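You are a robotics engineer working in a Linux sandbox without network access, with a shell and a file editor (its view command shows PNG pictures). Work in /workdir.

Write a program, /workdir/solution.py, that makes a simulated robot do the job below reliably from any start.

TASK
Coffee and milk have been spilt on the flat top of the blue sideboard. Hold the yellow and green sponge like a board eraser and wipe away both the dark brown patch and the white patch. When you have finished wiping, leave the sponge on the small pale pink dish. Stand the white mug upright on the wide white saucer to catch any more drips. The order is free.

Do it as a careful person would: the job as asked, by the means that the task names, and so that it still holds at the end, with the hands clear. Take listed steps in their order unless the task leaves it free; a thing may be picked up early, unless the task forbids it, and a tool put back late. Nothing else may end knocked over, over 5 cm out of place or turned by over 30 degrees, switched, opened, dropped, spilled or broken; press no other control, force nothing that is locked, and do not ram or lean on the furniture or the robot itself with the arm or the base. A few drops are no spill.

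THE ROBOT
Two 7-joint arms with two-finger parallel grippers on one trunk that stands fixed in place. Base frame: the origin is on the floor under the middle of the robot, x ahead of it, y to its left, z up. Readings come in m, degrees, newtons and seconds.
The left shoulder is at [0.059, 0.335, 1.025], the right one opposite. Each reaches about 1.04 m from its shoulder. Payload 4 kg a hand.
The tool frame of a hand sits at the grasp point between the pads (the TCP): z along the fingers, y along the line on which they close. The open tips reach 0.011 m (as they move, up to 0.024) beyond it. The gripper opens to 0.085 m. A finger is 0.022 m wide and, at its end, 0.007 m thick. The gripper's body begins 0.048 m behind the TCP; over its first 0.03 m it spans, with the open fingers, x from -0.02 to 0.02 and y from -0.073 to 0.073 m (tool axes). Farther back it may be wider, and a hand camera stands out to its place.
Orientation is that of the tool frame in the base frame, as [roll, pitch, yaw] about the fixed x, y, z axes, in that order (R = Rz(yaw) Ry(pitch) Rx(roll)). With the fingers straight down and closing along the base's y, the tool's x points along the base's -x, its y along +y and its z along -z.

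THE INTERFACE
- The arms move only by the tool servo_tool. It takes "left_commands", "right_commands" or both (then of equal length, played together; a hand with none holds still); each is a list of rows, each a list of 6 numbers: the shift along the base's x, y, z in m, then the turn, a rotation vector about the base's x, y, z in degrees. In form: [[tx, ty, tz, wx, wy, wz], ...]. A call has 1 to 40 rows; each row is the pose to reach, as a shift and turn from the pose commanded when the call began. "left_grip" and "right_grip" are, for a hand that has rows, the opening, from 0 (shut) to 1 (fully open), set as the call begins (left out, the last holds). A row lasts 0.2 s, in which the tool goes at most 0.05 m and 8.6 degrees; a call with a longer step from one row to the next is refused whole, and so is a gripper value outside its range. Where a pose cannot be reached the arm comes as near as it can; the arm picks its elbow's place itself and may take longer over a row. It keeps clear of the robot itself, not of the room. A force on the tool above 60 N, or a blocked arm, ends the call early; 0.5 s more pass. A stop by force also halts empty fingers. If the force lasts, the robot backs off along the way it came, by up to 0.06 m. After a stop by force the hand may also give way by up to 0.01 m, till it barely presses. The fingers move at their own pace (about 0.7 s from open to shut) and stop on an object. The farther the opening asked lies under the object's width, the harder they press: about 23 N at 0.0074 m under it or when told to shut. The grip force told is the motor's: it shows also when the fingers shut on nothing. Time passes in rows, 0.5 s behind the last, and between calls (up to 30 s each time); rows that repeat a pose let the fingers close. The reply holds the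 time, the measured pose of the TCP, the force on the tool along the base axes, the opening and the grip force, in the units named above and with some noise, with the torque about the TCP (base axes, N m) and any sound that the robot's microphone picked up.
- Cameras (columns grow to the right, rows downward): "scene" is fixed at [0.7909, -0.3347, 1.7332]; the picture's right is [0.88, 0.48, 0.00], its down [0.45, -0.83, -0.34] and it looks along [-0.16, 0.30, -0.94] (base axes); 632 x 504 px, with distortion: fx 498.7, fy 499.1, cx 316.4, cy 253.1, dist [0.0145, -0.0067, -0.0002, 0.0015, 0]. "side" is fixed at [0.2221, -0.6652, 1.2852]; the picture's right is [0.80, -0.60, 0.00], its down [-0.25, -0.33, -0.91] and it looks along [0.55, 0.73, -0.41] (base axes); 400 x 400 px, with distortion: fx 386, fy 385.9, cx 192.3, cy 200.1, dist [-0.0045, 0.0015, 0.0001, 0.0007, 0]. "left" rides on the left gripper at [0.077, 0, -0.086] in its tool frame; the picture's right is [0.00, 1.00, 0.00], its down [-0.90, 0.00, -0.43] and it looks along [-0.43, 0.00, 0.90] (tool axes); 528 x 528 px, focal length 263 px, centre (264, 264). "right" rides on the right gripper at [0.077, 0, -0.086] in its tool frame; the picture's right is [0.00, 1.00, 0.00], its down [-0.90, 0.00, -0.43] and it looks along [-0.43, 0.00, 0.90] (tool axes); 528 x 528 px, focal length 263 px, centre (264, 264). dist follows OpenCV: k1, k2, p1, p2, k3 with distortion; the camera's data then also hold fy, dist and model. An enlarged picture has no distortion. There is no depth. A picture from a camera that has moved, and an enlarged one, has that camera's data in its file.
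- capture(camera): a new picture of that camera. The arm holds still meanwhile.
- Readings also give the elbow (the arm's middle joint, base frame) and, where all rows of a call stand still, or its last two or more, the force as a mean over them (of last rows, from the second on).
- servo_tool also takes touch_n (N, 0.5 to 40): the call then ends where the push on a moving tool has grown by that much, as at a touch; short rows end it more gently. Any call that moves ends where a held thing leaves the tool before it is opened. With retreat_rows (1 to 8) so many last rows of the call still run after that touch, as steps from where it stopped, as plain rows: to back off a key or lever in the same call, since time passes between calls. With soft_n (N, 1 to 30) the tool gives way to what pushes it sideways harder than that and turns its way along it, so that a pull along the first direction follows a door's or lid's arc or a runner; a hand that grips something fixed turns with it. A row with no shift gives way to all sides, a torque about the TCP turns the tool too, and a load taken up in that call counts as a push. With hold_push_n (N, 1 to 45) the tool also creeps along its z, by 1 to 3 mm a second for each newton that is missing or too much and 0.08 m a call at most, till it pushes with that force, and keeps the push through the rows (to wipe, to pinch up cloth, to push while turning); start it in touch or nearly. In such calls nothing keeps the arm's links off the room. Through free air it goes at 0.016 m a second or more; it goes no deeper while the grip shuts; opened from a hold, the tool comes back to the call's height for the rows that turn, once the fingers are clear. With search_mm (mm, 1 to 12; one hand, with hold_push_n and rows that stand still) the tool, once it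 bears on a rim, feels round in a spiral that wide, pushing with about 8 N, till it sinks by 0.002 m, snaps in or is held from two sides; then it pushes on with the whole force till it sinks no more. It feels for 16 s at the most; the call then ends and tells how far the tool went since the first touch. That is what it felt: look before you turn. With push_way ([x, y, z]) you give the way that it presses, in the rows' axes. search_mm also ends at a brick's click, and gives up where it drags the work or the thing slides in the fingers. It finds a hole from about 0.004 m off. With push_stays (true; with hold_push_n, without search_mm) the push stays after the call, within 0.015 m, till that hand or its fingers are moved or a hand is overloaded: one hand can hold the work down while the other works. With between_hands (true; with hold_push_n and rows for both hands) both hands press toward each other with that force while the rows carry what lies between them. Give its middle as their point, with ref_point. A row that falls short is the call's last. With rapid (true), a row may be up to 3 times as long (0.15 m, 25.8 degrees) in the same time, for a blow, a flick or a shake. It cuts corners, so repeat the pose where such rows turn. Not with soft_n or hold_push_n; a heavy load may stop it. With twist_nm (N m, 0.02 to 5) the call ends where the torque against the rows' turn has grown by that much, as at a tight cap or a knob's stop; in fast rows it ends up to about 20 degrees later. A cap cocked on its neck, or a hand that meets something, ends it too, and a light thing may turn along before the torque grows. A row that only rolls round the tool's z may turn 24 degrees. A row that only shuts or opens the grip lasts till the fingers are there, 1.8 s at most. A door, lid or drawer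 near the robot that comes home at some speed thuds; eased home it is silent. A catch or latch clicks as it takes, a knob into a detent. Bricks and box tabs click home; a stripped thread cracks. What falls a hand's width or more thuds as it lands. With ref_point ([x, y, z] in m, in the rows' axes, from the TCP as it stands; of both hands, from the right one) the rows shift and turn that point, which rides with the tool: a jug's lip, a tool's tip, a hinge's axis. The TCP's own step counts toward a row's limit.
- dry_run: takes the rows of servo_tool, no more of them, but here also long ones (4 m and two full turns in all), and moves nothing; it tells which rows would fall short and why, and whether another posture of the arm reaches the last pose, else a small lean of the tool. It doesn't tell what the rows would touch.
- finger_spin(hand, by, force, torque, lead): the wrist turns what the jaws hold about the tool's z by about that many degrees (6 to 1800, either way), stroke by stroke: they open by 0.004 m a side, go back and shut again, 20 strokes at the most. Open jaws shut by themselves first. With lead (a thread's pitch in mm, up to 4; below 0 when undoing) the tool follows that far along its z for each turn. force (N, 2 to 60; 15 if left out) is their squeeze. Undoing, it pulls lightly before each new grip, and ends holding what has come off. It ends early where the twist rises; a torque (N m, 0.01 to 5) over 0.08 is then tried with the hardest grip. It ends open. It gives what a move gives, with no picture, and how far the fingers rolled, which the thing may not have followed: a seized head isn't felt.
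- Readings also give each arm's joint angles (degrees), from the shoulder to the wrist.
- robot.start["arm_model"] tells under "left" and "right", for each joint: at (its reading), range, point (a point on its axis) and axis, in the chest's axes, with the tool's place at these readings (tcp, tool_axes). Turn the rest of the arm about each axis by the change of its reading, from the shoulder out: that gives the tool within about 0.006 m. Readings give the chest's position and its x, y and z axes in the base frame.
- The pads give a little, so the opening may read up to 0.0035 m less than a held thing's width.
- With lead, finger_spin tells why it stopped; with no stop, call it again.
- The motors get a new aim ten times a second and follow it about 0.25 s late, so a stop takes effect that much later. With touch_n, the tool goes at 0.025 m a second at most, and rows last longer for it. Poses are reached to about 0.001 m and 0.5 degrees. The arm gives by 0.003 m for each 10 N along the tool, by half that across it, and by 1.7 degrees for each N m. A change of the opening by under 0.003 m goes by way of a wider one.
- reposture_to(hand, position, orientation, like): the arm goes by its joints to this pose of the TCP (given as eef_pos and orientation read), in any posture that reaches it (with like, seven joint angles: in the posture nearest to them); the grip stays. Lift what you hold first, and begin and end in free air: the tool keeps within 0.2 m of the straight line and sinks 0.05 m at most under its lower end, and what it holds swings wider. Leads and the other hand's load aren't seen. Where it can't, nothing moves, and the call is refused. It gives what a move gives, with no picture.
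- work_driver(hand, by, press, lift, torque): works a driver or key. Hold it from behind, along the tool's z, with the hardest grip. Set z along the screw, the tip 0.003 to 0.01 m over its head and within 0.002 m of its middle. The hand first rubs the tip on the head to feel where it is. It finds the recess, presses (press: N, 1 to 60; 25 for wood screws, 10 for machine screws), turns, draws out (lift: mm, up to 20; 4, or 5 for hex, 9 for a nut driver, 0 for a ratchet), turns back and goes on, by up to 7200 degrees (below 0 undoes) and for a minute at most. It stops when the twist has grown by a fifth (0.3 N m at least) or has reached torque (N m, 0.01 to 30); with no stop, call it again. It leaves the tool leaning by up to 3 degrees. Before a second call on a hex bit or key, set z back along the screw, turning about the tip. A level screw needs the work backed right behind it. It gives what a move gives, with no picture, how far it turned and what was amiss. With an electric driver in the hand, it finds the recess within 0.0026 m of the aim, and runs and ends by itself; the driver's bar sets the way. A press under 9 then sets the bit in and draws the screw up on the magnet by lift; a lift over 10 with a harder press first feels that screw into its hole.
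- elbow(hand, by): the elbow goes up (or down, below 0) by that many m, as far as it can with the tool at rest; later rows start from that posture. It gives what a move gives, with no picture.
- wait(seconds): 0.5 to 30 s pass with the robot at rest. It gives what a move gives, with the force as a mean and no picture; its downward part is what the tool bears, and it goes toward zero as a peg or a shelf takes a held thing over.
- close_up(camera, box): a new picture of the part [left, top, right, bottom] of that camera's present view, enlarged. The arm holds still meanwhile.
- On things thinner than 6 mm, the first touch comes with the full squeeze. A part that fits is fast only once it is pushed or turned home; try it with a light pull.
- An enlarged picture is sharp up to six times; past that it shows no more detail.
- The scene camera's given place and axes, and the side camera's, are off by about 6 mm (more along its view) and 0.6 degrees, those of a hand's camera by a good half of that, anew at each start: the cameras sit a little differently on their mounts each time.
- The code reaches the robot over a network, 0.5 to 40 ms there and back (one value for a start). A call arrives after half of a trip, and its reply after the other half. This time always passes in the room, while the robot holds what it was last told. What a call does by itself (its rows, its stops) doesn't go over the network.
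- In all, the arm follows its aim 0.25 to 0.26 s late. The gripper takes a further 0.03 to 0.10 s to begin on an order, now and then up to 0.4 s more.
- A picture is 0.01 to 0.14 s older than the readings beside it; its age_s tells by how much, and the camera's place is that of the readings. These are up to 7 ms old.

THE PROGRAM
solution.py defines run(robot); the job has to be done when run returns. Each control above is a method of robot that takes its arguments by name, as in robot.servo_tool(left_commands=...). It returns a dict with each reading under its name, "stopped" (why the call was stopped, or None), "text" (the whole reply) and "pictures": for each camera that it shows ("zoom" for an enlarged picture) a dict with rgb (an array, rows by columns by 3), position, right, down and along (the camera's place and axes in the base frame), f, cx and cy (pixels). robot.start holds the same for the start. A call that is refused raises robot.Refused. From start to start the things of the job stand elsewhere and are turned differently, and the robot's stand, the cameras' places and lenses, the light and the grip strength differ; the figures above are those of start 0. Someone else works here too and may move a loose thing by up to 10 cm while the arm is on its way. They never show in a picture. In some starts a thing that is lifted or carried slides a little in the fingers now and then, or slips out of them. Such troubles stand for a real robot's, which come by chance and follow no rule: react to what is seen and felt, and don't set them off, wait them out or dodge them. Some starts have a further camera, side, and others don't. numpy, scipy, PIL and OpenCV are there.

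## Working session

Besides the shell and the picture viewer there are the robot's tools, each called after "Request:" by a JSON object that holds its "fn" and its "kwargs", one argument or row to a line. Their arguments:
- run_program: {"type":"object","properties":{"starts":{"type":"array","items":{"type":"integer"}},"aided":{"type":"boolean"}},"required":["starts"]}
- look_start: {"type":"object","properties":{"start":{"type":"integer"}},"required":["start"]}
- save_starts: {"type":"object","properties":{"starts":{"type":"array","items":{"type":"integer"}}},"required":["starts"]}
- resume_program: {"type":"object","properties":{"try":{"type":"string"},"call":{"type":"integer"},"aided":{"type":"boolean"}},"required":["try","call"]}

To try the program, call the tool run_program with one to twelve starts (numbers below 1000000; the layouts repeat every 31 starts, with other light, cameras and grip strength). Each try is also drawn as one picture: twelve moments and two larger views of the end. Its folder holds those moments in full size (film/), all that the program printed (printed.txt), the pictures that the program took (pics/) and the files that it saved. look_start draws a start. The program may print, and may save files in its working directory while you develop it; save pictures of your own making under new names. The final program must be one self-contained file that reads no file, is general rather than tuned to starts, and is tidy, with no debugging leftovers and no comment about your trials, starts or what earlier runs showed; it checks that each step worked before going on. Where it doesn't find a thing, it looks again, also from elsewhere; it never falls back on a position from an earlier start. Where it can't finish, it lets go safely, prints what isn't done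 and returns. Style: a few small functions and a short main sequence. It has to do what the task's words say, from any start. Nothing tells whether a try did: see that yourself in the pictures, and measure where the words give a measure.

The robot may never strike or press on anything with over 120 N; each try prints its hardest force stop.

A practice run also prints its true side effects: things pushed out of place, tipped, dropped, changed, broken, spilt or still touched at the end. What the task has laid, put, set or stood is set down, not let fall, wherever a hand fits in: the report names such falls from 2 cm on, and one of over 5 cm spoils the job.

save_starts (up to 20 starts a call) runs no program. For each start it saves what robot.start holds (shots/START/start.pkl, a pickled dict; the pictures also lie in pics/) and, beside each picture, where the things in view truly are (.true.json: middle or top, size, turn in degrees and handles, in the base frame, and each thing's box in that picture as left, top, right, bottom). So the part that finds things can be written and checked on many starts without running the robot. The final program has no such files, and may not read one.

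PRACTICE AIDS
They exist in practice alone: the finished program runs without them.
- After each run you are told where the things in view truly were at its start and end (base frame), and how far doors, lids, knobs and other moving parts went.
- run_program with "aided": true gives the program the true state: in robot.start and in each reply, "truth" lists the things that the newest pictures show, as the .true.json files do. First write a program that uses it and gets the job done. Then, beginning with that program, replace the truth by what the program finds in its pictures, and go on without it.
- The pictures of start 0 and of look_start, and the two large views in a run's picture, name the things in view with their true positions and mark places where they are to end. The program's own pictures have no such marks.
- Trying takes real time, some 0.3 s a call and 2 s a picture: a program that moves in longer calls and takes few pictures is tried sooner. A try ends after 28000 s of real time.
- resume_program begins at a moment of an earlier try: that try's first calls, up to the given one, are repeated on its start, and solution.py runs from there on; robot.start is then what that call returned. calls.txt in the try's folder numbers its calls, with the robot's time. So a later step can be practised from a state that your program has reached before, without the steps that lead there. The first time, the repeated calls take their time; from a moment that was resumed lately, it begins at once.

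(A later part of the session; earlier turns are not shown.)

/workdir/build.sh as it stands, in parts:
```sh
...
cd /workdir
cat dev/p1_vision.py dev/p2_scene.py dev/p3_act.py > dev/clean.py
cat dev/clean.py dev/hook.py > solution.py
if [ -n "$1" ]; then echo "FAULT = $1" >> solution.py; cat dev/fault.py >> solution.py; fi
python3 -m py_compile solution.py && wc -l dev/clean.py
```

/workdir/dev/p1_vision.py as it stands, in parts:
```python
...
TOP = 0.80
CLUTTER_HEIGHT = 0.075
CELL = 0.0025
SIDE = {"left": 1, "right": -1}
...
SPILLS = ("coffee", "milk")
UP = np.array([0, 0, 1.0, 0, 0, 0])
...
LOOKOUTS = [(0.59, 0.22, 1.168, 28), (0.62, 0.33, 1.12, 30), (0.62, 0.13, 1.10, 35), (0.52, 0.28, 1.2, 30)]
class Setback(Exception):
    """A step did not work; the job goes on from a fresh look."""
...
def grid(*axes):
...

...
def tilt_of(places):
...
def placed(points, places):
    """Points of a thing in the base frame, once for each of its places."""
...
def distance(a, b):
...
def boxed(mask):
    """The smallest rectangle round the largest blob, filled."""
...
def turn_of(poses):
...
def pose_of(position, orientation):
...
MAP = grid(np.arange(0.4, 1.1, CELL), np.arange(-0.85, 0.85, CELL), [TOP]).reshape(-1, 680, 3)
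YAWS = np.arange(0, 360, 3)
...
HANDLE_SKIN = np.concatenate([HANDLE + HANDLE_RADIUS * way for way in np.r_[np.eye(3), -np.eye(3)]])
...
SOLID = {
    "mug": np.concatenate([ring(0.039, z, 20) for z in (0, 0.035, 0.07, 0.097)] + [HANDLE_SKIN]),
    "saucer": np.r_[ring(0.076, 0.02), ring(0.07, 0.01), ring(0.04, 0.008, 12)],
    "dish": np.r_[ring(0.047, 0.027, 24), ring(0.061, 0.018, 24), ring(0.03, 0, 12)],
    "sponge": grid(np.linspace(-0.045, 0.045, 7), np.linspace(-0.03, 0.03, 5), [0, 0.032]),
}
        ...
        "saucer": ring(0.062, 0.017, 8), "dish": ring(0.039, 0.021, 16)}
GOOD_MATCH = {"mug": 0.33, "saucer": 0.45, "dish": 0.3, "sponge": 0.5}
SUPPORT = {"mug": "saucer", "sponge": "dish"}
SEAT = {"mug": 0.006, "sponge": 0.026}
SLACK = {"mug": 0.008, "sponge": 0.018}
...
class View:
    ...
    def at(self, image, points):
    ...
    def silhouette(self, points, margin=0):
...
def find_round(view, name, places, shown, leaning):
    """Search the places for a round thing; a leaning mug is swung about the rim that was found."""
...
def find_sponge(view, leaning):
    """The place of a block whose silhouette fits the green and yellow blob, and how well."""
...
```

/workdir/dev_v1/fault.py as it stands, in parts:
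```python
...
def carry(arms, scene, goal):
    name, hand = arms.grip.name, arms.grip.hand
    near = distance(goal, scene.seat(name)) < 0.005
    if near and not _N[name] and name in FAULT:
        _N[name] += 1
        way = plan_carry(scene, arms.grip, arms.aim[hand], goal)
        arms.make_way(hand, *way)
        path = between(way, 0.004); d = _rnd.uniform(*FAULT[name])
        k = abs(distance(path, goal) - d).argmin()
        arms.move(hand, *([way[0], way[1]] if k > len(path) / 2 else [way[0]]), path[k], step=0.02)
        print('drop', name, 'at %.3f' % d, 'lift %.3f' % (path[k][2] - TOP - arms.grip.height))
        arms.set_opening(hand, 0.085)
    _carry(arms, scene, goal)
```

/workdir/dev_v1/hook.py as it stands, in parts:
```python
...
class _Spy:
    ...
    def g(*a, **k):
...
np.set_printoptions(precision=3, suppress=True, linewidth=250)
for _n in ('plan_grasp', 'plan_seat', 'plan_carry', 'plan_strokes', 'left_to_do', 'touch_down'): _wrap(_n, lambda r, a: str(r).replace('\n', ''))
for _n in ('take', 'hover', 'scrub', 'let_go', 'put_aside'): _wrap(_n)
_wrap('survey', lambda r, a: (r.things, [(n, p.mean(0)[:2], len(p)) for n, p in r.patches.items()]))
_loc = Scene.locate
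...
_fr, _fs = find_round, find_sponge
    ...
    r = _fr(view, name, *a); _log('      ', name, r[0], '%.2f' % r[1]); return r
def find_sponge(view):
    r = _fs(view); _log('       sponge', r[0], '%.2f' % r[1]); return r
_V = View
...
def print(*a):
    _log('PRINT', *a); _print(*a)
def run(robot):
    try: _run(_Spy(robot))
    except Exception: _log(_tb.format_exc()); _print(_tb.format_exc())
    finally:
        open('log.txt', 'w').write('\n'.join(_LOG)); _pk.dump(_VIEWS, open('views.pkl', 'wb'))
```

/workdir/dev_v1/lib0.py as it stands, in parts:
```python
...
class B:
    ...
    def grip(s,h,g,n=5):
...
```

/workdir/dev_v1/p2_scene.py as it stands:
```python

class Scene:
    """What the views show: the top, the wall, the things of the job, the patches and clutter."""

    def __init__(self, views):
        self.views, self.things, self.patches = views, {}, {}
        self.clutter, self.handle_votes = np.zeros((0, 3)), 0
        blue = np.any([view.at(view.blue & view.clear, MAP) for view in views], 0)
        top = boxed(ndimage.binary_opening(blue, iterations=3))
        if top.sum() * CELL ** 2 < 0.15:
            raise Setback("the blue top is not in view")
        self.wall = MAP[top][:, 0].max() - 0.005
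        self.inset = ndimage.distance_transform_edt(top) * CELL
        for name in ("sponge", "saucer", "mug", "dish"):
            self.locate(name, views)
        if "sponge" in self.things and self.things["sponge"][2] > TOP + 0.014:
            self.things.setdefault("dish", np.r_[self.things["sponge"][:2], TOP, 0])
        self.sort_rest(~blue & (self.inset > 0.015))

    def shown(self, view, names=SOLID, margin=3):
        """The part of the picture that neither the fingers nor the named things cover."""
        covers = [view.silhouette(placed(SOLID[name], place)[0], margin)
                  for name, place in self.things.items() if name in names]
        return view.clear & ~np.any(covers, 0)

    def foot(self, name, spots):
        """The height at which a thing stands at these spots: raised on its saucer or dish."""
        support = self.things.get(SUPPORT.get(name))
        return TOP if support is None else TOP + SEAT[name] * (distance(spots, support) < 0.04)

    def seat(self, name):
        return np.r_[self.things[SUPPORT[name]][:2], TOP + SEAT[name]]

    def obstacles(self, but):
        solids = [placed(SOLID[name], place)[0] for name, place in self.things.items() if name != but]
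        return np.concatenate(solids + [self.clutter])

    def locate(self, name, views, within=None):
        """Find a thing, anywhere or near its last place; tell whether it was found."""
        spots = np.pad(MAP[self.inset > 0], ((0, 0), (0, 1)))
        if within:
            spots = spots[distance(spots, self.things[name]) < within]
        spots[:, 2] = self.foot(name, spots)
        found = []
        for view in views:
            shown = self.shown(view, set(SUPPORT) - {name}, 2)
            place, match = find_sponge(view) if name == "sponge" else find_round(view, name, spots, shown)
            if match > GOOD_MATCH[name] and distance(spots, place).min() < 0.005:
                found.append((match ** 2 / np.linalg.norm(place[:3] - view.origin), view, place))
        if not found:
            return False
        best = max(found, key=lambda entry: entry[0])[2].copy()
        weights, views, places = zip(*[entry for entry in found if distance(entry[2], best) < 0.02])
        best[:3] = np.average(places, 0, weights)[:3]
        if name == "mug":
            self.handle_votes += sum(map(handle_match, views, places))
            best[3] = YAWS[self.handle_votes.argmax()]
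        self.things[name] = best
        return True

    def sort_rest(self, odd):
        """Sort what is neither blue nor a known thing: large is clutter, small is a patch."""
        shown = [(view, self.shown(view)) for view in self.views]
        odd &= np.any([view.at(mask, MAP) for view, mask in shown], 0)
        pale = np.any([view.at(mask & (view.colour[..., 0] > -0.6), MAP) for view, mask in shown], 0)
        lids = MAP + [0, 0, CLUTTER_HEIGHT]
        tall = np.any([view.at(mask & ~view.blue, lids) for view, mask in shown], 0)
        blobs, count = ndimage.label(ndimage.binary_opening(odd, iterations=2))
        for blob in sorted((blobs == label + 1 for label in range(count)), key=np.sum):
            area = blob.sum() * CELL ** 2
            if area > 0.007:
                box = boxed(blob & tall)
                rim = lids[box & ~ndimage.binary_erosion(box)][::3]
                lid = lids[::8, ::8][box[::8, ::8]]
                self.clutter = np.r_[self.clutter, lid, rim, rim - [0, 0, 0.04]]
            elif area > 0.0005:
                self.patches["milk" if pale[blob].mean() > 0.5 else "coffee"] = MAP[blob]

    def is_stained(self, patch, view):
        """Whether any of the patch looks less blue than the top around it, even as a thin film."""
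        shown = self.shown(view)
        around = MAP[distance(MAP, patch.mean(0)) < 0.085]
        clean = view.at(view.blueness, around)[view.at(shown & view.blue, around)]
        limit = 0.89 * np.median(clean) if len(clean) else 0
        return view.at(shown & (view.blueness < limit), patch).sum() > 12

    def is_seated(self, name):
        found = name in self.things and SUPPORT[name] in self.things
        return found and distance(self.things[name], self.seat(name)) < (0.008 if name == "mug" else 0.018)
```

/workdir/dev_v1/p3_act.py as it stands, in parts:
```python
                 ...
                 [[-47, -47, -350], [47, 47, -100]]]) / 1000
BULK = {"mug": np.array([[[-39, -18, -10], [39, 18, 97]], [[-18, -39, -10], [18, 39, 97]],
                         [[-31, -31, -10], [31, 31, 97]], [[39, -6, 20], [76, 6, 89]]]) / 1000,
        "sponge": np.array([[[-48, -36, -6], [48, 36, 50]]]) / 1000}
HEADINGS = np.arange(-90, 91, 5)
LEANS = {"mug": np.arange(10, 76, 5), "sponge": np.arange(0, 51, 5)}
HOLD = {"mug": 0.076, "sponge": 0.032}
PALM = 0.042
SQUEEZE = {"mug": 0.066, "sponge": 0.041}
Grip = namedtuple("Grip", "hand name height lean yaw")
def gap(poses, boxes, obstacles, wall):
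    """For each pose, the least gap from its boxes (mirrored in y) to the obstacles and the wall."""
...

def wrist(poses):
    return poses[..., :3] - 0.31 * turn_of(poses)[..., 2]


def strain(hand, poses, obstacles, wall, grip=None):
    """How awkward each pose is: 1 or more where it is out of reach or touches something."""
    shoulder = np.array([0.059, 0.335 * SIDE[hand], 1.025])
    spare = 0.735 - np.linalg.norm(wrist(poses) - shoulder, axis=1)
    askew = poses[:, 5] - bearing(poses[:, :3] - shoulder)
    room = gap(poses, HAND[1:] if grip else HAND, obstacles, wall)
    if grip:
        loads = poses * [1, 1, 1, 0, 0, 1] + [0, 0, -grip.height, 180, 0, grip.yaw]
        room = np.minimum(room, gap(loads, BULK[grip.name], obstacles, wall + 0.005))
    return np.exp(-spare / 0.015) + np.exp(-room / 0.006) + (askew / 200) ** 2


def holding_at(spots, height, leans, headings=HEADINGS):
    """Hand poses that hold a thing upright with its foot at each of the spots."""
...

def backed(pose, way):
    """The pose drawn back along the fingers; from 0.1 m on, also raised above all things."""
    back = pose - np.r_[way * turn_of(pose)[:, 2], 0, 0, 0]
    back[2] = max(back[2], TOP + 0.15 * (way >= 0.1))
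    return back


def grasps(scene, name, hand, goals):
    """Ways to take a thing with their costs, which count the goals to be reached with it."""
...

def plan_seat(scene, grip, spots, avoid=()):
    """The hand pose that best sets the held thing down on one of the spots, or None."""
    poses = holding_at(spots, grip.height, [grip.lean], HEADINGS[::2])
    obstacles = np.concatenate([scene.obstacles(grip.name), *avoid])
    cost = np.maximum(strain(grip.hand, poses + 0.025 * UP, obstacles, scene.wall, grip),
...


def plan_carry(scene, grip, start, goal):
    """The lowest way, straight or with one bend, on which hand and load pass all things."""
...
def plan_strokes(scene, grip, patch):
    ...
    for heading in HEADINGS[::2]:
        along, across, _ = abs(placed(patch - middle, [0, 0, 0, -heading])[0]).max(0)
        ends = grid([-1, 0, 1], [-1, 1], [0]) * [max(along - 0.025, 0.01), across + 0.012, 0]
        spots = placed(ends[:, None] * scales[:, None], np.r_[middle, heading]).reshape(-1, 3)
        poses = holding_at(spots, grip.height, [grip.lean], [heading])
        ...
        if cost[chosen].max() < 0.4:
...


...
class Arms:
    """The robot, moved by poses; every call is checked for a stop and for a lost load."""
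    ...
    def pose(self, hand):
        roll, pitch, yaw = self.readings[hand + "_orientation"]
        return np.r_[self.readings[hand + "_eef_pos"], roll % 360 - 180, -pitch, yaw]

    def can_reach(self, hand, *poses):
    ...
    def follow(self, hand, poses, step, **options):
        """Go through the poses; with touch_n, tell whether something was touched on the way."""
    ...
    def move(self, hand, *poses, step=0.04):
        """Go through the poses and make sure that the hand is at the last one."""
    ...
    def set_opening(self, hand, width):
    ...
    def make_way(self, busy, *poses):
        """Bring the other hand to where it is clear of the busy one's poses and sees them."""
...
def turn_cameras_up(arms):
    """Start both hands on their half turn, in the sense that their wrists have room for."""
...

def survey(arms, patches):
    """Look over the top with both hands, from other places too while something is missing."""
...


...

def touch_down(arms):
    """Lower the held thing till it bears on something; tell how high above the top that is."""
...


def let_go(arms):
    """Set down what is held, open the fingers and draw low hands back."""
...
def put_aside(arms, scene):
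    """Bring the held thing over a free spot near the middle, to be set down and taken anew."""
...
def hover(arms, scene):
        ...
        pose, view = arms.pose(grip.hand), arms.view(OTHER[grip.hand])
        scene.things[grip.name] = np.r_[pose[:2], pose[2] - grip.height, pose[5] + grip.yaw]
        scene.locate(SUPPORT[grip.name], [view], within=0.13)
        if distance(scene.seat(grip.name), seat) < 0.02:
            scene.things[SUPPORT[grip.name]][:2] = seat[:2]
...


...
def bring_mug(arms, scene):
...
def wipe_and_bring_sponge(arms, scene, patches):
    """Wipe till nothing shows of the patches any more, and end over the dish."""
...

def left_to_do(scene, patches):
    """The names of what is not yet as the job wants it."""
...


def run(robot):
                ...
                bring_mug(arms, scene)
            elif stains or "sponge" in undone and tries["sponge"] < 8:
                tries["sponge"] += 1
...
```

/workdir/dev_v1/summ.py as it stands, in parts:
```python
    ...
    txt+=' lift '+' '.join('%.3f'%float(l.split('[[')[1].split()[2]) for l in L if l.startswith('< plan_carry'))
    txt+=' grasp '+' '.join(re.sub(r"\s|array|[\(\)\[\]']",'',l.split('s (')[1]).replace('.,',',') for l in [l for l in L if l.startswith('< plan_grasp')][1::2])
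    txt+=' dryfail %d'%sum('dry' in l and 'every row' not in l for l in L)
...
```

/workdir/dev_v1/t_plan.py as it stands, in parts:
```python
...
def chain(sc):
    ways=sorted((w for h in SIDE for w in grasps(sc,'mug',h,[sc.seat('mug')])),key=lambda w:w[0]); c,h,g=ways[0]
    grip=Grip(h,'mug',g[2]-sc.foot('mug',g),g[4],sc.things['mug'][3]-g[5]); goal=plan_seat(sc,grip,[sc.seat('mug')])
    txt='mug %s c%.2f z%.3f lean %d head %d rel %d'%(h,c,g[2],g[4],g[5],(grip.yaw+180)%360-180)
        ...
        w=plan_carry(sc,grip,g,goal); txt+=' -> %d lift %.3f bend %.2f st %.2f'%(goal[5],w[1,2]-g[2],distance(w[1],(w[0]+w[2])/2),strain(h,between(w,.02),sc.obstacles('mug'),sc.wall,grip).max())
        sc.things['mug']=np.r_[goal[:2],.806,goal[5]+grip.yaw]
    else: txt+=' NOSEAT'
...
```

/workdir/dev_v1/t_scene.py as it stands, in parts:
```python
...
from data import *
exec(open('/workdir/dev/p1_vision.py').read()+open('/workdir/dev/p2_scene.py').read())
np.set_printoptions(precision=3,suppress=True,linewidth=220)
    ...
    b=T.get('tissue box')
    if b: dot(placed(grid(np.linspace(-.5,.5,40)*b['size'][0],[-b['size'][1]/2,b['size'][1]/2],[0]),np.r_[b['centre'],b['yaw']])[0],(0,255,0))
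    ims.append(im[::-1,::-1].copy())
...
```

```bash
cd /workdir && python3 - <<'EOF'
def sub(s,a,b):
    assert s.count(a)==1,(s.count(a),a)
    return s.replace(a,b)
p='dev/p1_vision.py'; s=open(p).read()
s=sub(s,'''GOOD_MATCH = {"mug": 0.33, "saucer": 0.45, "dish": 0.3, "sponge": 0.5}
''','''GOOD_MATCH = {"mug": 0.36, "saucer": 0.45, "dish": 0.3, "sponge": 0.6}
LEVEL_MATCH = {"mug": 0.45, "sponge": 0.73}
''')
open(p,'w').write(s)

open('dev/p2_scene.py','w').write('''

class Scene:
    """What the views show: the top, the wall, the things of the job, the patches and clutter.

    From the scene before it keeps the patches, and a saucer or dish that its load now covers.
    """

    def __init__(self, views, before=None):
        self.views, self.things, self.patches = views, {}, {}
        self.clutter, self.handle_votes = np.zeros((0, 3)), 0
        blue = np.any([view.at(view.blue & view.clear, MAP) for view in views], 0)
        top = boxed(ndimage.binary_opening(blue, iterations=3))
        if top.sum() * CELL ** 2 < 0.15:
            raise Setback("the blue top is not in view")
        self.wall = MAP[top][:, 0].max() - 0.005
        self.inset = ndimage.distance_transform_edt(top) * CELL
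        for name in ("sponge", "saucer", "mug", "dish"):
            self.locate(name, views)
        for name, support in SUPPORT.items():
            last = before and before.things.get(support)
            if last is not None and name in self.things and distance(self.things[name], last) < 0.11:
                self.things.setdefault(support, last)
        self.sort_rest(~blue & (self.inset > 0.015))
        self.patches.update(before.patches if before else {})

    def shown(self, view, names=SOLID, margin=3):
        """The part of the picture that neither the fingers nor the named things cover."""
        covers = [view.silhouette(placed(SOLID[name], place)[0], margin)
                  for name, place in self.things.items() if name in names]
        return view.clear & ~np.any(covers, 0)

    def seat(self, name):
        return np.r_[self.things[SUPPORT[name]][:2], TOP + SEAT[name]]

    def obstacles(self, but):
        solids = [placed(SOLID[name], place)[0] for name, place in self.things.items() if name != but]
        return np.concatenate(solids + [self.clutter])

    def sightings(self, name, views, spots, leaning):
        """(match, view, place) for each view that shows the thing at one of the spots."""
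        for view in views:
            if name == "sponge":
                place, match = find_sponge(view, leaning)
            else:
                shown = self.shown(view, set(SUPPORT) - {name}, 2)
                place, match = find_round(view, name, spots, shown, leaning)
            if match > GOOD_MATCH[name] and distance(spots, place).min() < 0.005:
                yield match, view, place

    def locate(self, name, views, within=None):
        """Find a thing, anywhere or near its last place; tell whether it was found."""
        spots = np.pad(MAP[self.inset > 0], ((0, 0), (0, 3)))
        if within:
            spots = spots[distance(spots, self.things[name]) < within]
        if name == "mug" and "saucer" in self.things:
            spots[distance(spots, self.things["saucer"]) < 0.04, 2] += SEAT[name]
        found = list(self.sightings(name, views, spots, False))
        if name in LEVEL_MATCH and all(match < LEVEL_MATCH[name] for match, _, _ in found):
            found = list(self.sightings(name, views, spots, True))
        if not found:
            return False
        matches, views, places = map(np.array, zip(*found))
        weights = matches ** 2 / [np.linalg.norm(p[:3] - v.origin) for v, p in zip(views, places)]
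        best = places[weights.argmax()].copy()
        agree = distance(places, best) < 0.02
        best[:3] = np.average(places, 0, weights * agree)[:3]
        if name == "mug":
            self.handle_votes += sum(map(handle_match, views[agree], places[agree]))
            best[3] = YAWS[self.handle_votes.argmax()]
        elif name == "sponge" and not best[4:].any():
            best[2] = TOP + SEAT[name] * (best[2] > TOP + SEAT[name] / 2)
        self.things[name] = best
        return True

    def sort_rest(self, odd):
        """Sort what is neither blue nor a known thing: large is clutter, small is a patch."""
        shown = [(view, self.shown(view)) for view in self.views]
        odd &= np.any([view.at(mask, MAP) for view, mask in shown], 0)
        pale = np.any([view.at(mask & (view.colour[..., 0] > -0.6), MAP) for view, mask in shown], 0)
        lids = MAP + [0, 0, CLUTTER_HEIGHT]
        tall = np.any([view.at(mask & ~view.blue, lids) for view, mask in shown], 0)
        blobs, count = ndimage.label(ndimage.binary_opening(odd, iterations=2))
        for blob in sorted((blobs == label + 1 for label in range(count)), key=np.sum):
            area = blob.sum() * CELL ** 2
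            if area > 0.007:
                box = boxed(blob & tall)
                rim = lids[box & ~ndimage.binary_erosion(box)][::3]
                lid = lids[::8, ::8][box[::8, ::8]]
                self.clutter = np.r_[self.clutter, lid, rim, rim - [0, 0, 0.04]]
            elif area > 0.0005:
                self.patches["milk" if pale[blob].mean() > 0.5 else "coffee"] = MAP[blob]

    def is_stained(self, patch, view):
        """Whether any of the patch looks less blue than the top around it, even as a thin film."""
        shown = self.shown(view)
        around = MAP[distance(MAP, patch.mean(0)) < 0.085]
        clean = view.at(view.blueness, around)[view.at(shown & view.blue, around)]
        limit = 0.89 * np.median(clean) if len(clean) else 0
        return view.at(shown & (view.blueness < limit), patch).sum() > 12

    def is_wiped(self, name):
        patch = self.patches.get(name)
        return patch is not None and not any(self.is_stained(patch, view) for view in self.views)

    def is_seated(self, name):
        found = name in self.things and SUPPORT[name] in self.things
        return found and np.linalg.norm(self.things[name][:3] - self.seat(name)) < SLACK[name]

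    def left_to_do(self):
        """The names of what is not yet as the job wants it."""
        return ([name for name in SPILLS if not self.is_wiped(name)]
                + [name for name in SUPPORT if not self.is_seated(name)])
''')

p='dev/p3_act.py'; s=open(p).read()
s=sub(s,'[[[-39, -18, -10], [39, 18, 97]], [[-18, -39, -10], [18, 39, 97]],\n                         [[-31, -31, -10],','[[[-39, -18, 0], [39, 18, 97]], [[-18, -39, 0], [18, 39, 97]],\n                         [[-31, -31, 0],')
a=s.index('def gap'); b=s.index('def wrist')
s=s[:a]+'''def gap(poses, boxes, obstacles, wall, floor=TOP):
    """For each pose, the least gap from its boxes (mirrored in y) to obstacles, wall and floor."""
    turns = turn_of(poses)
    local = (obstacles - poses[:, None, :3]) @ turns
    local[..., 1] = abs(local[..., 1])
    gaps = [np.maximum(low - local, local - high).max(2).min(1) for low, high in boxes]
    corners = np.concatenate([grid(*box.T) for box in boxes])
    x, _, z = (turns @ np.r_[corners, corners * [1, -1, 1]].T + poses[:, :3, None]).swapaxes(0, 1)
    return np.min(gaps + [wall - x.max(1), z.min(1) - floor], 0)


'''+s[b:]
s=sub(s,"obstacles, wall + 0.005))","obstacles, wall + 0.005, 0))")
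a=s.index('def backed'); b=s.index('def plan_seat')
s=s[:a]+'''def grasping(holds, place):
    """Hand poses meant for a level thing at the origin, moved and tilted to the thing's place."""
    turns = tilt_of(place) * Rotation.from_matrix(turn_of(holds))
    return pose_of(place[:3] + tilt_of(place).apply(holds[..., :3]), turns.as_euler("xyz", degrees=True))


def backed(pose, way):
    """The pose drawn back along the fingers; from 0.1 m on, also raised above all things."""
    back = pose - np.r_[way * turn_of(pose)[:, 2], 0, 0, 0]
    back[2] = max(back[2], TOP + 0.15 * (way >= 0.1))
    return back


def ways_to_hold(name, yaw):
    """The holds that fit a thing, and the points of it that the hand must not run into."""
    if name == "mug":
        holds = grid([0], [0], HOLD[name] + np.arange(4) * 0.004, [0], LEANS[name], HEADINGS)
        lean, depth = np.radians(holds[:, 4]), 0.097 - holds[:, 2]
        return holds[0.039 * np.sin(lean) + depth * np.cos(lean) < PALM], HANDLE_SKIN
    headings = (yaw + np.r_[-20:21:5, 160:201:5] + 180) % 360 - 180
    twists = [0, -8, 8, -15, 15]
    return grid([0], [0], [HOLD[name]], twists, LEANS[name], headings[abs(headings) < 115]), SOLID[name]


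def rate_holds(scene, name, hand, goals):
    """(cost, hand, hold) for each way to take a thing; the cost counts the goals to be reached."""
    place, others, leans = scene.things[name], scene.obstacles(name), LEANS[name]
    holds, own = ways_to_hold(name, place[3])
    cost = strain(hand, grasping(holds, place), np.r_[others, placed(own, place)[0]], scene.wall)
    holds, cost = holds[cost < 1], cost[cost < 1]
    cost += ((holds[:, 4] - 30) / 120) ** 2 + abs(holds[:, 3]) / 8 + 25 * holds[:, 2]
    for goal in goals:
        there = strain(hand, holding_at([goal], HOLD[name], leans), others, scene.wall)
        there = there.reshape(len(leans), -1).min(1)
        cost += np.interp(holds[:, 4], leans, np.where(there < 1, there, 3))
    return [(value, hand, hold) for value, hold in zip(cost, holds)]


def plan_grasp(arms, scene, name, hands, goals):
    ways = [way for hand in hands for way in rate_holds(scene, name, hand, goals)]
    ways.sort(key=lambda way: way[0])
    for _, hand, hold in ways[:5] + ways[5:100:5]:
        pose = grasping(hold, scene.things[name])
        if arms.can_reach(hand, backed(pose, 0.11), pose, pose + 0.03 * UP):
            return hand, hold, pose
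    raise Setback(f"no hand gets at the {name}")


'''+s[b:]
s=sub(s,"placed(patch - middle, [0, 0, 0, -heading])","placed(patch - middle, [0, 0, 0, -heading, 0, 0])")
s=sub(s,"np.r_[middle, heading])","np.r_[middle, heading, 0, 0])")
s=sub(s,'''        roll, pitch, yaw = self.readings[hand + "_orientation"]
        return np.r_[self.readings[hand + "_eef_pos"], roll % 360 - 180, -pitch, yaw]
''','''        return pose_of(self.readings[hand + "_eef_pos"], self.readings[hand + "_orientation"])
''')
a=s.index('def survey'); b=s.index('def touch_down')
s=s[:a]+'''def survey(arms, before):
    """Look over the top with both hands, from other places too while something is missing."""
    scenes = []
    for x, y, z, lean in LOOKOUTS:
        for hand in sorted(SIDE, key=lambda hand: SIDE[hand] * arms.aim[hand][1]):
            arms.move(hand, np.array([x, y * SIDE[hand], z, 0, lean, 0]))
        scenes.append(Scene([arms.view(hand) for hand in SIDE], before))
        if len(scenes[-1].things) == len(SOLID) and len(scenes[-1].patches) == len(SPILLS):
            break
    return max(scenes, key=lambda scene: (len(scene.things), len(scene.patches)))


def look_closer(arms, scene, hand, name):
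    if not scene.locate(name, [arms.view(hand)], within=0.025):
        raise Setback(f"the {name} is no longer where it was")


def take(arms, scene, name, spots=()):
    """Grasp a thing so that it can reach the spots and its seat; look twice more on the way in."""
    if not {name, SUPPORT[name]} <= set(scene.things):
        raise Setback(f"the {name} or the {SUPPORT[name]} is not to be seen")
    goals = [*spots, scene.seat(name)]
    hand, hold, grasp = plan_grasp(arms, scene, name, SIDE, goals)
    arms.make_way(hand, backed(grasp, 0.11))
    arms.move(hand, backed(grasp, 0.11))
    look_closer(arms, scene, hand, name)
    hand, hold, grasp = plan_grasp(arms, scene, name, [hand], goals)
    arms.move(hand, backed(grasp, 0.11), backed(grasp, 0.06))
    look_closer(arms, scene, hand, name)
    grasp = grasping(hold, scene.things[name])
    if arms.follow(hand, [backed(grasp, 0.055), grasp], 0.01, touch_n=4):
        raise Setback(f"the open hand met something on its way to the {name}")
    arms.grip = Grip(hand, name, hold[2], hold[4], scene.things[name][3] - hold[5] if name == "mug" else 0)
    arms.set_opening(hand, SQUEEZE[name])
    if hold[3]:
        put_aside(arms, scene)


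def carry(arms, scene, goal):
    """Bring the held thing to just above a pose; the mug goes slowly and stops at any touch."""
    hand = arms.grip.hand
    way = plan_carry(scene, arms.grip, arms.aim[hand], goal)
    arms.make_way(hand, *way)
    if arms.grip.name == "mug":
        arms.move(hand, way[0], step=0.02)
        weight = -arms.readings[hand + "_contact_force"][2]
        if weight < 1.2 or arms.follow(hand, way[1:], 0.02, touch_n=2):
            raise Setback("the mug does not hang free in the fingers")
        way = way[-1:]
    arms.move(hand, *way, step=0.02)


'''+s[b:]
s=sub(s,"pose[5] + grip.yaw]","pose[5] + grip.yaw, 0, 0]")
s=sub(s,"seat) < 0.02:","seat) < SLACK[grip.name]:")
a=s.index('def left_to_do')
s=s[:a]+'''def run(robot):
    arms, scene, undone, tries = Arms(robot), None, [*SPILLS, *SUPPORT], Counter()
    with suppress(Setback, robot.Refused):
        turn_cameras_up(arms)
    for _ in range(16):
        try:
            let_go(arms)
            scene = survey(arms, scene)
            undone = scene.left_to_do()
            stains = [patch for name, patch in scene.patches.items() if name in undone]
            if "mug" in undone and tries["mug"] < 6:
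                tries["mug"] += 1
                bring_mug(arms, scene)
            elif (stains or "sponge" in undone) and tries["sponge"] < 8:
                tries["sponge"] += 1
                wipe_and_bring_sponge(arms, scene, stains if tries["sponge"] < 6 else [])
            else:
                break
        except (Setback, robot.Refused) as trouble:
            print("Setback:", trouble)
    with suppress(Setback, robot.Refused):
        let_go(arms)
    print("Not done: " + ", ".join(undone) if undone else "Done.")
'''
s=s.replace('''            stains = [patch for name, patch in scene.patches.items() if name in undone]
''','''            stains = [scene.patches[name] for name in scene.patches if name in undone and tries["sponge"] < 5]
''').replace('''elif (stains or "sponge" in undone) and tries["sponge"] < 8:''','''elif stains or "sponge" in undone and tries["sponge"] < 8:''').replace('stains if tries["sponge"] < 6 else [])','stains)')
open(p,'w').write(s)

p='dev/hook.py'; s=open(p).read()
s=sub(s,"'plan_strokes', 'left_to_do', ","'plan_strokes', ")
s=sub(s,"for n, p in r.patches.items()]))","for n, p in r.patches.items()], r.left_to_do()))")
s=sub(s,"def find_sponge(view):\n    r = _fs(view)","def find_sponge(view, *a):\n    r = _fs(view, *a)")
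open(p,'w').write(s)
p='dev/fault.py'; s=open(p).read()
s=sub(s,"arms.set_opening(hand, 0.085)","arms.set_opening(hand, 0.0795 if name == 'mug' else 0.064); raise Setback('slack')")
open(p,'w').write(s)
p='dev/summ.py'; s=open(p).read()
s=sub(s,"l.split('s (')[1])","l.split('s (')[1].split('array')[0]+l.split('array')[2])")
open(p,'w').write(s)
p='dev/t_plan.py'; s=open(p).read()
s=s.replace("grasps(sc","rate_holds(sc").replace("c,h,g=ways[0]\n    grip=Grip(h,'mug',g[2]-sc.foot('mug',g)","c,h,g=ways[0]; c-=25*.076; ht=g[2]; g=grasping(g,sc.things['mug'])\n    grip=Grip(h,'mug',ht").replace("c,h,g=ways[0]\n    grip=Grip(h,'sponge'","c,h,g=ways[0]; c-=25*.032; g=grasping(g,sc.things['sponge'])\n    grip=Grip(h,'sponge'").replace("goal[5]+grip.yaw]","goal[5]+grip.yaw,0,0]")
open(p,'w').write(s)
p='dev/t_scene.py'; s=open(p).read()
s=s.replace("np.r_[b['centre'],b['yaw']]","np.r_[b['centre'],b['yaw'],0,0]")
open(p,'w').write(s)
EOF
./build.sh '{"mug":(0.025,0.105),"sponge":(0.02,0.085)}' && python3 dev/t_scene.py && python3 dev/t_plan.py
```

```text
754 dev/clean.py
0 wall 0.940 {'sponge': 0.9, 'saucer': 0.8, 'mug': 2.6, 'dish': 1.2} yaw 0.0 [([0.667, -0.047], 28), ([0.67, 0.11], 33)] ['coffee', 'milk'] 244 2.4
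1 wall 0.945 {'sponge': 0.1, 'saucer': 1.1, 'mug': 3.5, 'dish': 2.1} yaw 1.0 [([0.668, -0.05], 24), ([0.67, 0.109], 30)] ['coffee', 'milk'] 240 4.1
2 wall 0.943 {'sponge': 2.0, 'saucer': 1.5, 'mug': 2.7, 'dish': 1.9} yaw -3.0 [([0.666, -0.05], 30), ([0.668, 0.108], 33)] ['coffee', 'milk'] 239 4.8
3 wall 0.943 {'sponge': 1.9, 'saucer': 2.0, 'mug': 3.4, 'dish': 2.6} yaw -2.0 [([0.667, -0.096], 25), ([0.668, 0.061], 28)] ['coffee', 'milk'] 241 2.6
4 wall 0.940 {'sponge': 3.4, 'saucer': 3.1, 'mug': 6.3, 'dish': 4.4} yaw 1.0 [([0.665, -0.05], 25), ([0.669, 0.105], 28)] ['coffee', 'milk'] 246 2.3
5 wall 0.943 {'sponge': 4.8, 'saucer': 1.3, 'mug': 1.5, 'dish': 2.5} yaw -2.0 [([0.667, 0.001], 27), ([0.669, 0.158], 32)] ['coffee', 'milk'] 244 3.2
6 wall 0.990 {'sponge': 0.9, 'saucer': 3.3, 'mug': 5.0, 'dish': 2.0} yaw 2.0 [([0.715, -0.049], 29), ([0.714, 0.107], 30)] ['coffee', 'milk'] 246 2.5
7 wall 0.940 {'sponge': 0.7, 'saucer': 1.1, 'mug': 2.4, 'dish': 3.0} yaw 0.0 [([0.668, 0.001], 30), ([0.67, 0.158], 34)] ['coffee', 'milk'] 241 2.1
8 wall 0.943 {'sponge': 4.7, 'saucer': 2.0, 'mug': 3.2, 'dish': 5.3} yaw -2.0 [([0.667, 0.001], 27), ([0.668, 0.159], 31)] ['coffee', 'milk'] 241 2.1
9 wall 0.945 {'sponge': 1.0, 'saucer': 2.0, 'mug': 1.4, 'dish': 1.6} yaw 2.0 [([0.669, 0.002], 26), ([0.668, 0.157], 28)] ['coffee', 'milk'] 240 1.9
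10 wall 0.948 {'sponge': 3.7, 'saucer': 3.9, 'mug': 3.2, 'dish': 5.1} yaw 0.0 [([0.67, -0.05], 27), ([0.672, 0.107], 31)] ['coffee', 'milk'] 242 1.9
11 wall 0.998 {'sponge': 2.2, 'saucer': 4.6, 'mug': 1.5, 'dish': 1.7} yaw 2.0 [([0.721, 0.001], 27), ([0.72, 0.157], 30)] ['coffee', 'milk'] 244 1.8
12 wall 0.995 {'sponge': 4.8, 'saucer': 2.2, 'mug': 1.8, 'dish': 1.3} yaw 1.0 [([0.719, -0.046], 27), ([0.721, 0.112], 31)] ['coffee', 'milk'] 246 2.1
13 wall 1.003 {'sponge': 4.3, 'saucer': 3.0, 'mug': 0.7, 'dish': 6.8} yaw 0.0 [([0.72, -0.049], 27), ([0.721, 0.108], 32)] ['coffee', 'milk'] 243 1.8
14 wall 0.940 {'sponge': 1.2, 'saucer': 1.7, 'mug': 5.3, 'dish': 3.0} yaw -2.0 [([0.666, -0.099], 28), ([0.667, 0.059], 33)] ['coffee', 'milk'] 243 1.9
16 wall 0.945 {'sponge': 0.1, 'saucer': 0.9, 'mug': 0.3, 'dish': 1.8} yaw 0.0 [([0.668, -0.048], 24), ([0.668, 0.107], 27)] ['coffee', 'milk'] 243 1.8
17 wall 0.998 {'sponge': 1.4, 'saucer': 5.7, 'mug': 2.9, 'dish': 4.4} yaw 0.0 [([0.722, -0.097], 26), ([0.724, 0.06], 31)] ['coffee', 'milk'] 241 2.1
18 wall 0.948 {'sponge': 1.0, 'saucer': 0.9, 'mug': 1.0, 'dish': 3.0} yaw -1.0 [([0.668, -0.047], 29), ([0.67, 0.11], 31)] ['coffee', 'milk'] 236 1.7
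19 wall 0.948 {'sponge': 1.6, 'saucer': 0.1, 'mug': 1.4, 'dish': 2.9} yaw 1.0 [([0.668, -0.046], 28), ([0.669, 0.109], 32)] ['coffee', 'milk'] 244 2.0
0 mug right c0.42 z0.884 lean 65 head 59 rel 42 -> 20 lift 0.030 bend 0.00 st 0.20 | sponge right c0.54 tw 0 lean 30 head 96 mis 0 | l0.030 h40 [99. 99. 99.] | l0.030 h20 [84. 84. 84.] | dish ((-10.0), (0.045)) 4.5s
1 mug left c0.26 z0.876 lean 40 head -24 rel 163 -> -30 lift 0.030 bend 0.00 st 0.21 | sponge right c0.35 tw 0 lean 20 head 33 mis 0 | l0.030 h40 [97. 97. 97.] | l0.030 h10 [89. 89. 89.] | dish ((10.0), (0.045)) 4.4s
2 mug left c0.29 z0.876 lean 35 head -29 rel -57 -> -20 lift 0.030 bend 0.00 st 0.20 | sponge right c0.39 tw 0 lean 20 head -26 mis 0 | l0.030 h10 [83. 83. 83.] | l0.030 h30 [85. 85. 85.] | dish ((0.0), (0.045)) 4.3s
3 mug right c0.06 z0.876 lean 39 head 15 rel -24 -> -10 lift 0.030 bend 0.00 st 0.24 | sponge right c0.36 tw 0 lean 19 head -14 mis 0 | l0.030 h30 [84. 84. 84.] | l0.030 h20 [79. 79. 79.] | dish ((0.0), (0.045)) 4.0s
4 mug left c0.27 z0.876 lean 39 head -4 rel 170 -> -30 lift 0.030 bend 0.04 st 0.20 | sponge right c0.44 tw 0 lean 20 head 93 mis 0 | l0.030 h40 [92. 92. 92.] | l0.030 h20 [77. 77. 77.] | dish ((0.0), (0.045)) 4.8s
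5 mug left c0.03 z0.876 lean 34 head 9 rel 20 -> -20 lift 0.030 bend 0.00 st 0.19 | sponge right c0.38 tw 0 lean 30 head -3 mis 0 | l0.030 h50 [102. 102. 102.] | l0.030 h30 [87. 87. 87.] | dish ((20.0), (0.045)) 4.2s
6 mug right c0.51 z0.884 lean 69 head 65 rel 46 -> 10 lift 0.030 bend 0.00 st 0.19 | sponge right c0.41 tw 0 lean 29 head -40 mis 0 | l0.030 h30 [76. 76. 76.] | l0.030 h20 [84. 84. 84.] | dish ((0.0), (0.045)) 4.6s
7 mug left c0.25 z0.876 lean 39 head -9 rel 166 -> -20 lift 0.030 bend 0.00 st 0.20 | sponge right c0.52 tw 0 lean 39 head -66 mis 0 | l0.030 h40 [99. 99. 99.] | l0.030 h30 [87. 87. 87.] | dish ((0.0), (0.045)) 4.7s
8 mug left c0.43 z0.880 lean 45 head 24 rel -172 -> -30 lift 0.030 bend 0.00 st 0.23 | sponge right c0.38 tw 0 lean 29 head -16 mis 0 | l0.030 h40 [98. 98. 98.] | l0.030 h30 [81. 81. 81.] | dish ((0.0), (0.045)) 4.4s
9 mug left c0.81 z0.888 lean 39 head -9 rel 118 -> -10 lift 0.030 bend 0.00 st 0.72 | sponge right c0.53 tw 0 lean 29 head 82 mis 0 | l0.030 h20 [75. 75. 75.] | l0.030 h30 [84. 84. 84.] | dish ((-10.0), (0.045)) 4.5s
10 mug left c0.21 z0.876 lean 40 head -45 rel -42 -> -30 lift 0.030 bend 0.00 st 0.24 | sponge right c0.36 tw 0 lean 19 head -9 mis 0 | l0.030 h40 [91. 91. 91.] | l0.030 h20 [84. 84. 84.] | dish ((0.0), (0.045)) 4.4s
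11 mug left c0.26 z0.876 lean 39 head -15 rel -165 -> -20 lift 0.030 bend 0.00 st 0.20 | sponge right c0.44 tw 0 lean 40 head -20 mis 0 | l0.030 h30 [78. 78. 78.] | l0.030 h30 [89. 89. 89.] | dish ((10.0), (0.045)) 4.3s
12 mug left c0.50 z0.884 lean 50 head -10 rel 175 -> -20 lift 0.030 bend 0.04 st 0.22 | sponge right c0.46 tw 0 lean 45 head -15 mis 0 | l0.030 h30 [93. 93. 93.] | l0.030 h20 [85. 85. 85.] | dish ((0.0), (0.045)) 4.1s
13 mug left c0.21 z0.880 lean 54 head -29 rel -15 -> -30 lift 0.030 bend 0.00 st 0.21 | sponge right c0.42 tw 0 lean 40 head -36 mis 0 | l0.030 h30 [91. 91. 91.] | l0.030 h20 [85. 85. 85.] | dish ((-10.0), (0.045)) 4.2s
14 mug right c0.27 z0.876 lean 40 head 35 rel 169 -> 20 lift 0.030 bend 0.00 st 0.20 | sponge right c0.52 tw 0 lean 19 head -98 mis 0 | l0.045 h30 [92. 92. 92.] | l0.030 h10 [86. 86. 86.] | dish ((10.0), (0.045)) 4.7s
16 mug left c0.02 z0.876 lean 39 head -15 rel 0 -> -20 lift 0.030 bend 0.00 st 0.19 | sponge right c0.34 tw 0 lean 19 head 13 mis 0 | l0.030 h40 [75. 75. 75.] | l0.030 h20 [86. 86. 86.] | dish ((0.0), (0.045)) 4.4s
17 mug left c0.93 z0.888 lean 59 head -9 rel 157 -> -30 lift 0.030 bend 0.00 st 0.27 | sponge right c0.77 tw 0 lean 30 head -81 mis 15 | l0.045 h30 [92. 92. 92.] | l0.030 h0 [84. 84. 84.] | dish ((0.0), (0.045)) 4.7s
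18 mug left c0.02 z0.876 lean 40 head -20 rel 8 -> -30 lift 0.045 bend 0.00 st 0.03 | sponge right c0.53 tw 0 lean 30 head -84 mis 0 | l0.030 h30 [94. 94. 94.] | l0.030 h20 [86. 86. 86.] | dish ((20.0), (0.045)) 4.7s
19 mug left c0.59 z0.884 lean 39 head -15 rel 132 -> -20 lift 0.030 bend 0.00 st 0.49 | sponge right c0.53 tw 0 lean 19 head -72 mis 0 | l0.030 h20 [89. 89. 89.] | l0.030 h30 [85. 85. 85.] | dish ((0.0), (0.045)) 4.6s
```

Request:
{"fn": "run_program", "kwargs": {
  "starts": [93,95,96,97,98,100,101,103],
  "aided": true
}}

```text
start 93: the program ran to its end; ended at 375 s after 152 calls; force stops 0; side effects: white mug was let fall 3 cm into its place; picture: runs/015_start93/film.png
truly, at the start (base frame, m): sponge middle [0.684, -0.175, 0.816]; shell dish middle [0.831, -0.313, 0.814], turned 166.0 degrees; white mug middle [0.842, 0.133, 0.849], turned 102.0 degrees; saucer middle [0.851, -0.111, 0.81], turned 156.0 degrees; tissue box middle [0.729, 0.401, 0.836], turned -72.0 degrees
truly, at the end (base frame, m): sponge middle [0.839, -0.318, 0.842]; shell dish middle [0.831, -0.313, 0.814], turned 166.0 degrees; white mug middle [0.85, 0.021, 0.849], turned 85.0 degrees; saucer middle [0.851, -0.109, 0.81], turned 155.0 degrees; tissue box middle [0.729, 0.401, 0.836], turned -72.0 degrees
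truly, parts that move: top wrapping sideboard drawer slides from 0 (shut) to 308 (open) mm: 0 at the start, 0 to 0 on the way, 0 at the end; middle wrapping sideboard drawer slides from 0 (shut) to 308 (open) mm: 0 at the start, 0 to 0 on the way, 0 at the end
drop mug at 0.100 lift 0.030
Setback: the mug is not in the fingers
Setback: the mug is no longer where it was
Setback: the mug is no longer where it was
Setback: the mug is no longer where it was
Setback: the mug is no longer where it was
Setback: the mug is no longer where it was
drop sponge at 0.022 lift 0.045
Setback: the sponge is not in the fingers
Not done: mug

start 95: the program ran to its end; ended at 229 s after 103 calls; force stops 0; side effects: none; picture: runs/015_start95/film.png
truly, at the start (base frame, m): sponge middle [0.654, -0.171, 0.816]; shell dish middle [0.658, -0.302, 0.814], turned 31.0 degrees; white mug middle [0.885, 0.322, 0.849], turned -84.0 degrees; saucer middle [0.83, 0.073, 0.81], turned -8.0 degrees; tissue box middle [0.729, 0.401, 0.836], turned -72.0 degrees; top wrapping sideboard drawer middle [0.674, 0.05, 0.63], slid to 0.0 (shut 0.0, open 0.308)
truly, at the end (base frame, m): sponge middle [0.651, -0.303, 0.842]; shell dish middle [0.661, -0.307, 0.814], turned 34.0 degrees; white mug middle [0.847, 0.06, 0.855], turned -47.0 degrees; saucer middle [0.83, 0.071, 0.81], turned -8.0 degrees; tissue box middle [0.729, 0.401, 0.836], turned -72.0 degrees
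truly, parts that move: top wrapping sideboard drawer slides from 0 (shut) to 308 (open) mm: 0 at the start, 0 to 0 on the way, 0 at the end; middle wrapping sideboard drawer slides from 0 (shut) to 308 (open) mm: 0 at the start, 0 to 0 on the way, 0 at the end
drop mug at 0.063 lift 0.030
Setback: the mug is not in the fingers
drop sponge at 0.060 lift 0.045
Setback: the sponge is not in the fingers
Done.

start 96: the program ran to its end; ended at 266 s after 123 calls; force stops 0; side effects: none; picture: runs/015_start96/film.png
truly, at the start (base frame, m): sponge middle [0.662, -0.221, 0.816]; shell dish middle [0.82, -0.238, 0.814], turned 37.0 degrees; white mug middle [0.83, 0.08, 0.849], turned -7.0 degrees; saucer middle [0.865, -0.066, 0.81], turned 173.0 degrees
truly, at the end (base frame, m): sponge middle [0.816, -0.244, 0.842]; shell dish middle [0.824, -0.244, 0.814], turned 33.0 degrees; white mug middle [0.876, -0.076, 0.855], turned -27.0 degrees; saucer middle [0.864, -0.066, 0.81], turned 172.0 degrees; tissue box middle [0.729, 0.352, 0.836], turned -72.0 degrees
truly, parts that move: top wrapping sideboard drawer slides from 0 (shut) to 308 (open) mm: 0 at the start, 0 to 0 on the way, 0 at the end; middle wrapping sideboard drawer slides from 0 (shut) to 308 (open) mm: 0 at the start, 0 to 0 on the way, 0 at the end
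drop mug at 0.027 lift 0.030
Setback: the mug is not in the fingers
drop sponge at 0.060 lift 0.045
Setback: the sponge is not in the fingers
Done.

start 97: the program ran to its end; ended at 363 s after 167 calls; force stops 0; side effects: none; picture: runs/015_start97/film.png
truly, at the start (base frame, m): sponge middle [0.568, -0.045, 0.816]; shell dish middle [0.773, -0.274, 0.814], turned 172.0 degrees; white mug middle [0.887, 0.142, 0.849], turned 164.0 degrees; saucer middle [0.846, -0.059, 0.81], turned -109.0 degrees
truly, at the end (base frame, m): sponge middle [0.783, -0.279, 0.842]; shell dish middle [0.773, -0.279, 0.814], turned 170.0 degrees; white mug middle [0.832, -0.053, 0.855], turned 140.0 degrees; saucer middle [0.847, -0.061, 0.81], turned -109.0 degrees; tissue box middle [0.729, 0.401, 0.836], turned -72.0 degrees
truly, parts that move: top wrapping sideboard drawer slides from 0 (shut) to 308 (open) mm: 0 at the start, 0 to 0 on the way, 0 at the end
drop mug at 0.073 lift 0.030
Setback: the mug is not in the fingers
Setback: the mug does not hang free in the fingers
drop sponge at 0.063 lift 0.045
Setback: the sponge is not in the fingers
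Done.

start 98: the program ran to its end; ended at 243 s after 116 calls; force stops 0; side effects: none; picture: runs/015_start98/film.png
truly, at the start (base frame, m): sponge middle [0.665, -0.257, 0.816]; shell dish middle [0.853, -0.124, 0.814], turned 162.0 degrees; white mug middle [0.838, 0.247, 0.849], turned 32.0 degrees; saucer middle [0.835, 0.075, 0.81], turned 89.0 degrees
truly, at the end (base frame, m): sponge middle [0.863, -0.126, 0.842]; shell dish middle [0.853, -0.124, 0.814], turned 161.0 degrees; white mug middle [0.852, 0.072, 0.855], turned -4.0 degrees; saucer middle [0.835, 0.073, 0.81], turned 89.0 degrees; tissue box middle [0.729, 0.452, 0.836], turned -72.0 degrees
truly, parts that move: top wrapping sideboard drawer slides from 0 (shut) to 308 (open) mm: 0 at the start, 0 to 0 on the way, 0 at the end; right wrapping sideboard door turns from 0 (shut) to 108 (open) degrees: 0 at the start, 0 to 0 on the way, 0 at the end; middle wrapping sideboard drawer slides from 0 (shut) to 308 (open) mm: 0 at the start, 0 to 0 on the way, 0 at the end
drop mug at 0.105 lift 0.030
Setback: the mug is not in the fingers
drop sponge at 0.031 lift 0.045
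Setback: the sponge is not in the fingers
Done.

start 100: the program ran to its end; ended at 235 s after 104 calls; force stops 0; side effects: none; picture: runs/015_start100/film.png
truly, at the start (base frame, m): sponge middle [0.69, -0.251, 0.816]; shell dish middle [0.887, -0.227, 0.814], turned 79.0 degrees; white mug middle [0.815, 0.178, 0.849], turned 156.0 degrees; saucer middle [0.87, -0.009, 0.81], turned -37.0 degrees
truly, at the end (base frame, m): sponge middle [0.889, -0.236, 0.842]; shell dish middle [0.887, -0.227, 0.814], turned 79.0 degrees; white mug middle [0.855, 0.003, 0.855], turned 148.0 degrees; saucer middle [0.87, -0.009, 0.81], turned -38.0 degrees; tissue box middle [0.729, 0.451, 0.836], turned -72.0 degrees
truly, parts that move: top wrapping sideboard drawer slides from 0 (shut) to 308 (open) mm: 0 at the start, 0 to 0 on the way, 0 at the end; right wrapping sideboard door turns from 0 (shut) to 108 (open) degrees: 0 at the start, 0 to 0 on the way, 0 at the end
drop mug at 0.039 lift 0.030
Setback: the mug is not in the fingers
drop sponge at 0.025 lift 0.045
Setback: the sponge is not in the fingers
Done.

start 101: the program ran to its end; ended at 241 s after 98 calls; force stops 0; side effects: none; picture: runs/015_start101/film.png
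truly, at the start (base frame, m): sponge middle [0.673, -0.242, 0.816]; shell dish middle [0.842, -0.347, 0.814], turned -113.0 degrees; white mug middle [0.87, 0.209, 0.849], turned -145.0 degrees; saucer middle [0.85, -0.117, 0.81], turned 4.0 degrees
truly, at the end (base frame, m): sponge middle [0.845, -0.344, 0.842]; shell dish middle [0.842, -0.351, 0.814], turned -116.0 degrees; white mug middle [0.834, -0.119, 0.855], turned 178.0 degrees; saucer middle [0.85, -0.118, 0.81], turned 3.0 degrees; tissue box middle [0.729, 0.451, 0.836], turned -72.0 degrees
truly, parts that move: top wrapping sideboard drawer slides from 0 (shut) to 308 (open) mm: 0 at the start, 0 to 0 on the way, 0 at the end; right wrapping sideboard door turns from 0 (shut) to 108 (open) degrees: 0 at the start, 0 to 0 on the way, 0 at the end; middle wrapping sideboard drawer slides from 0 (shut) to 308 (open) mm: 0 at the start, 0 to 0 on the way, 0 at the end
drop mug at 0.063 lift 0.030
Setback: the mug is not in the fingers
drop sponge at 0.070 lift 0.045
Setback: the sponge is not in the fingers
Done.

start 103: the program ran to its end; ended at 272 s after 117 calls; force stops 0; side effects: none; picture: runs/015_start103/film.png
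truly, at the start (base frame, m): sponge middle [0.615, -0.25, 0.816]; shell dish middle [0.797, -0.273, 0.814], turned 131.0 degrees; white mug middle [0.872, 0.13, 0.849], turned -87.0 degrees; saucer middle [0.854, -0.053, 0.81], turned 135.0 degrees
truly, at the end (base frame, m): sponge middle [0.802, -0.279, 0.842]; shell dish middle [0.797, -0.276, 0.814], turned 128.0 degrees; white mug middle [0.862, -0.07, 0.855], turned -63.0 degrees; saucer middle [0.854, -0.055, 0.81], turned 136.0 degrees; tissue box middle [0.729, 0.401, 0.836], turned -72.0 degrees
truly, parts that move: top wrapping sideboard drawer slides from 0 (shut) to 308 (open) mm: 0 at the start, 0 to 0 on the way, 0 at the end; right wrapping sideboard door turns from 0 (shut) to 108 (open) degrees: 0 at the start, 0 to 0 on the way, 0 at the end; middle wrapping sideboard drawer slides from 0 (shut) to 308 (open) mm: 0 at the start, 0 to 0 on the way, 0 at the end
drop mug at 0.067 lift 0.030
Setback: the mug is not in the fingers
Setback: the mug does not hang free in the fingers
drop sponge at 0.073 lift 0.045
Setback: the sponge is not in the fingers
Done.
```

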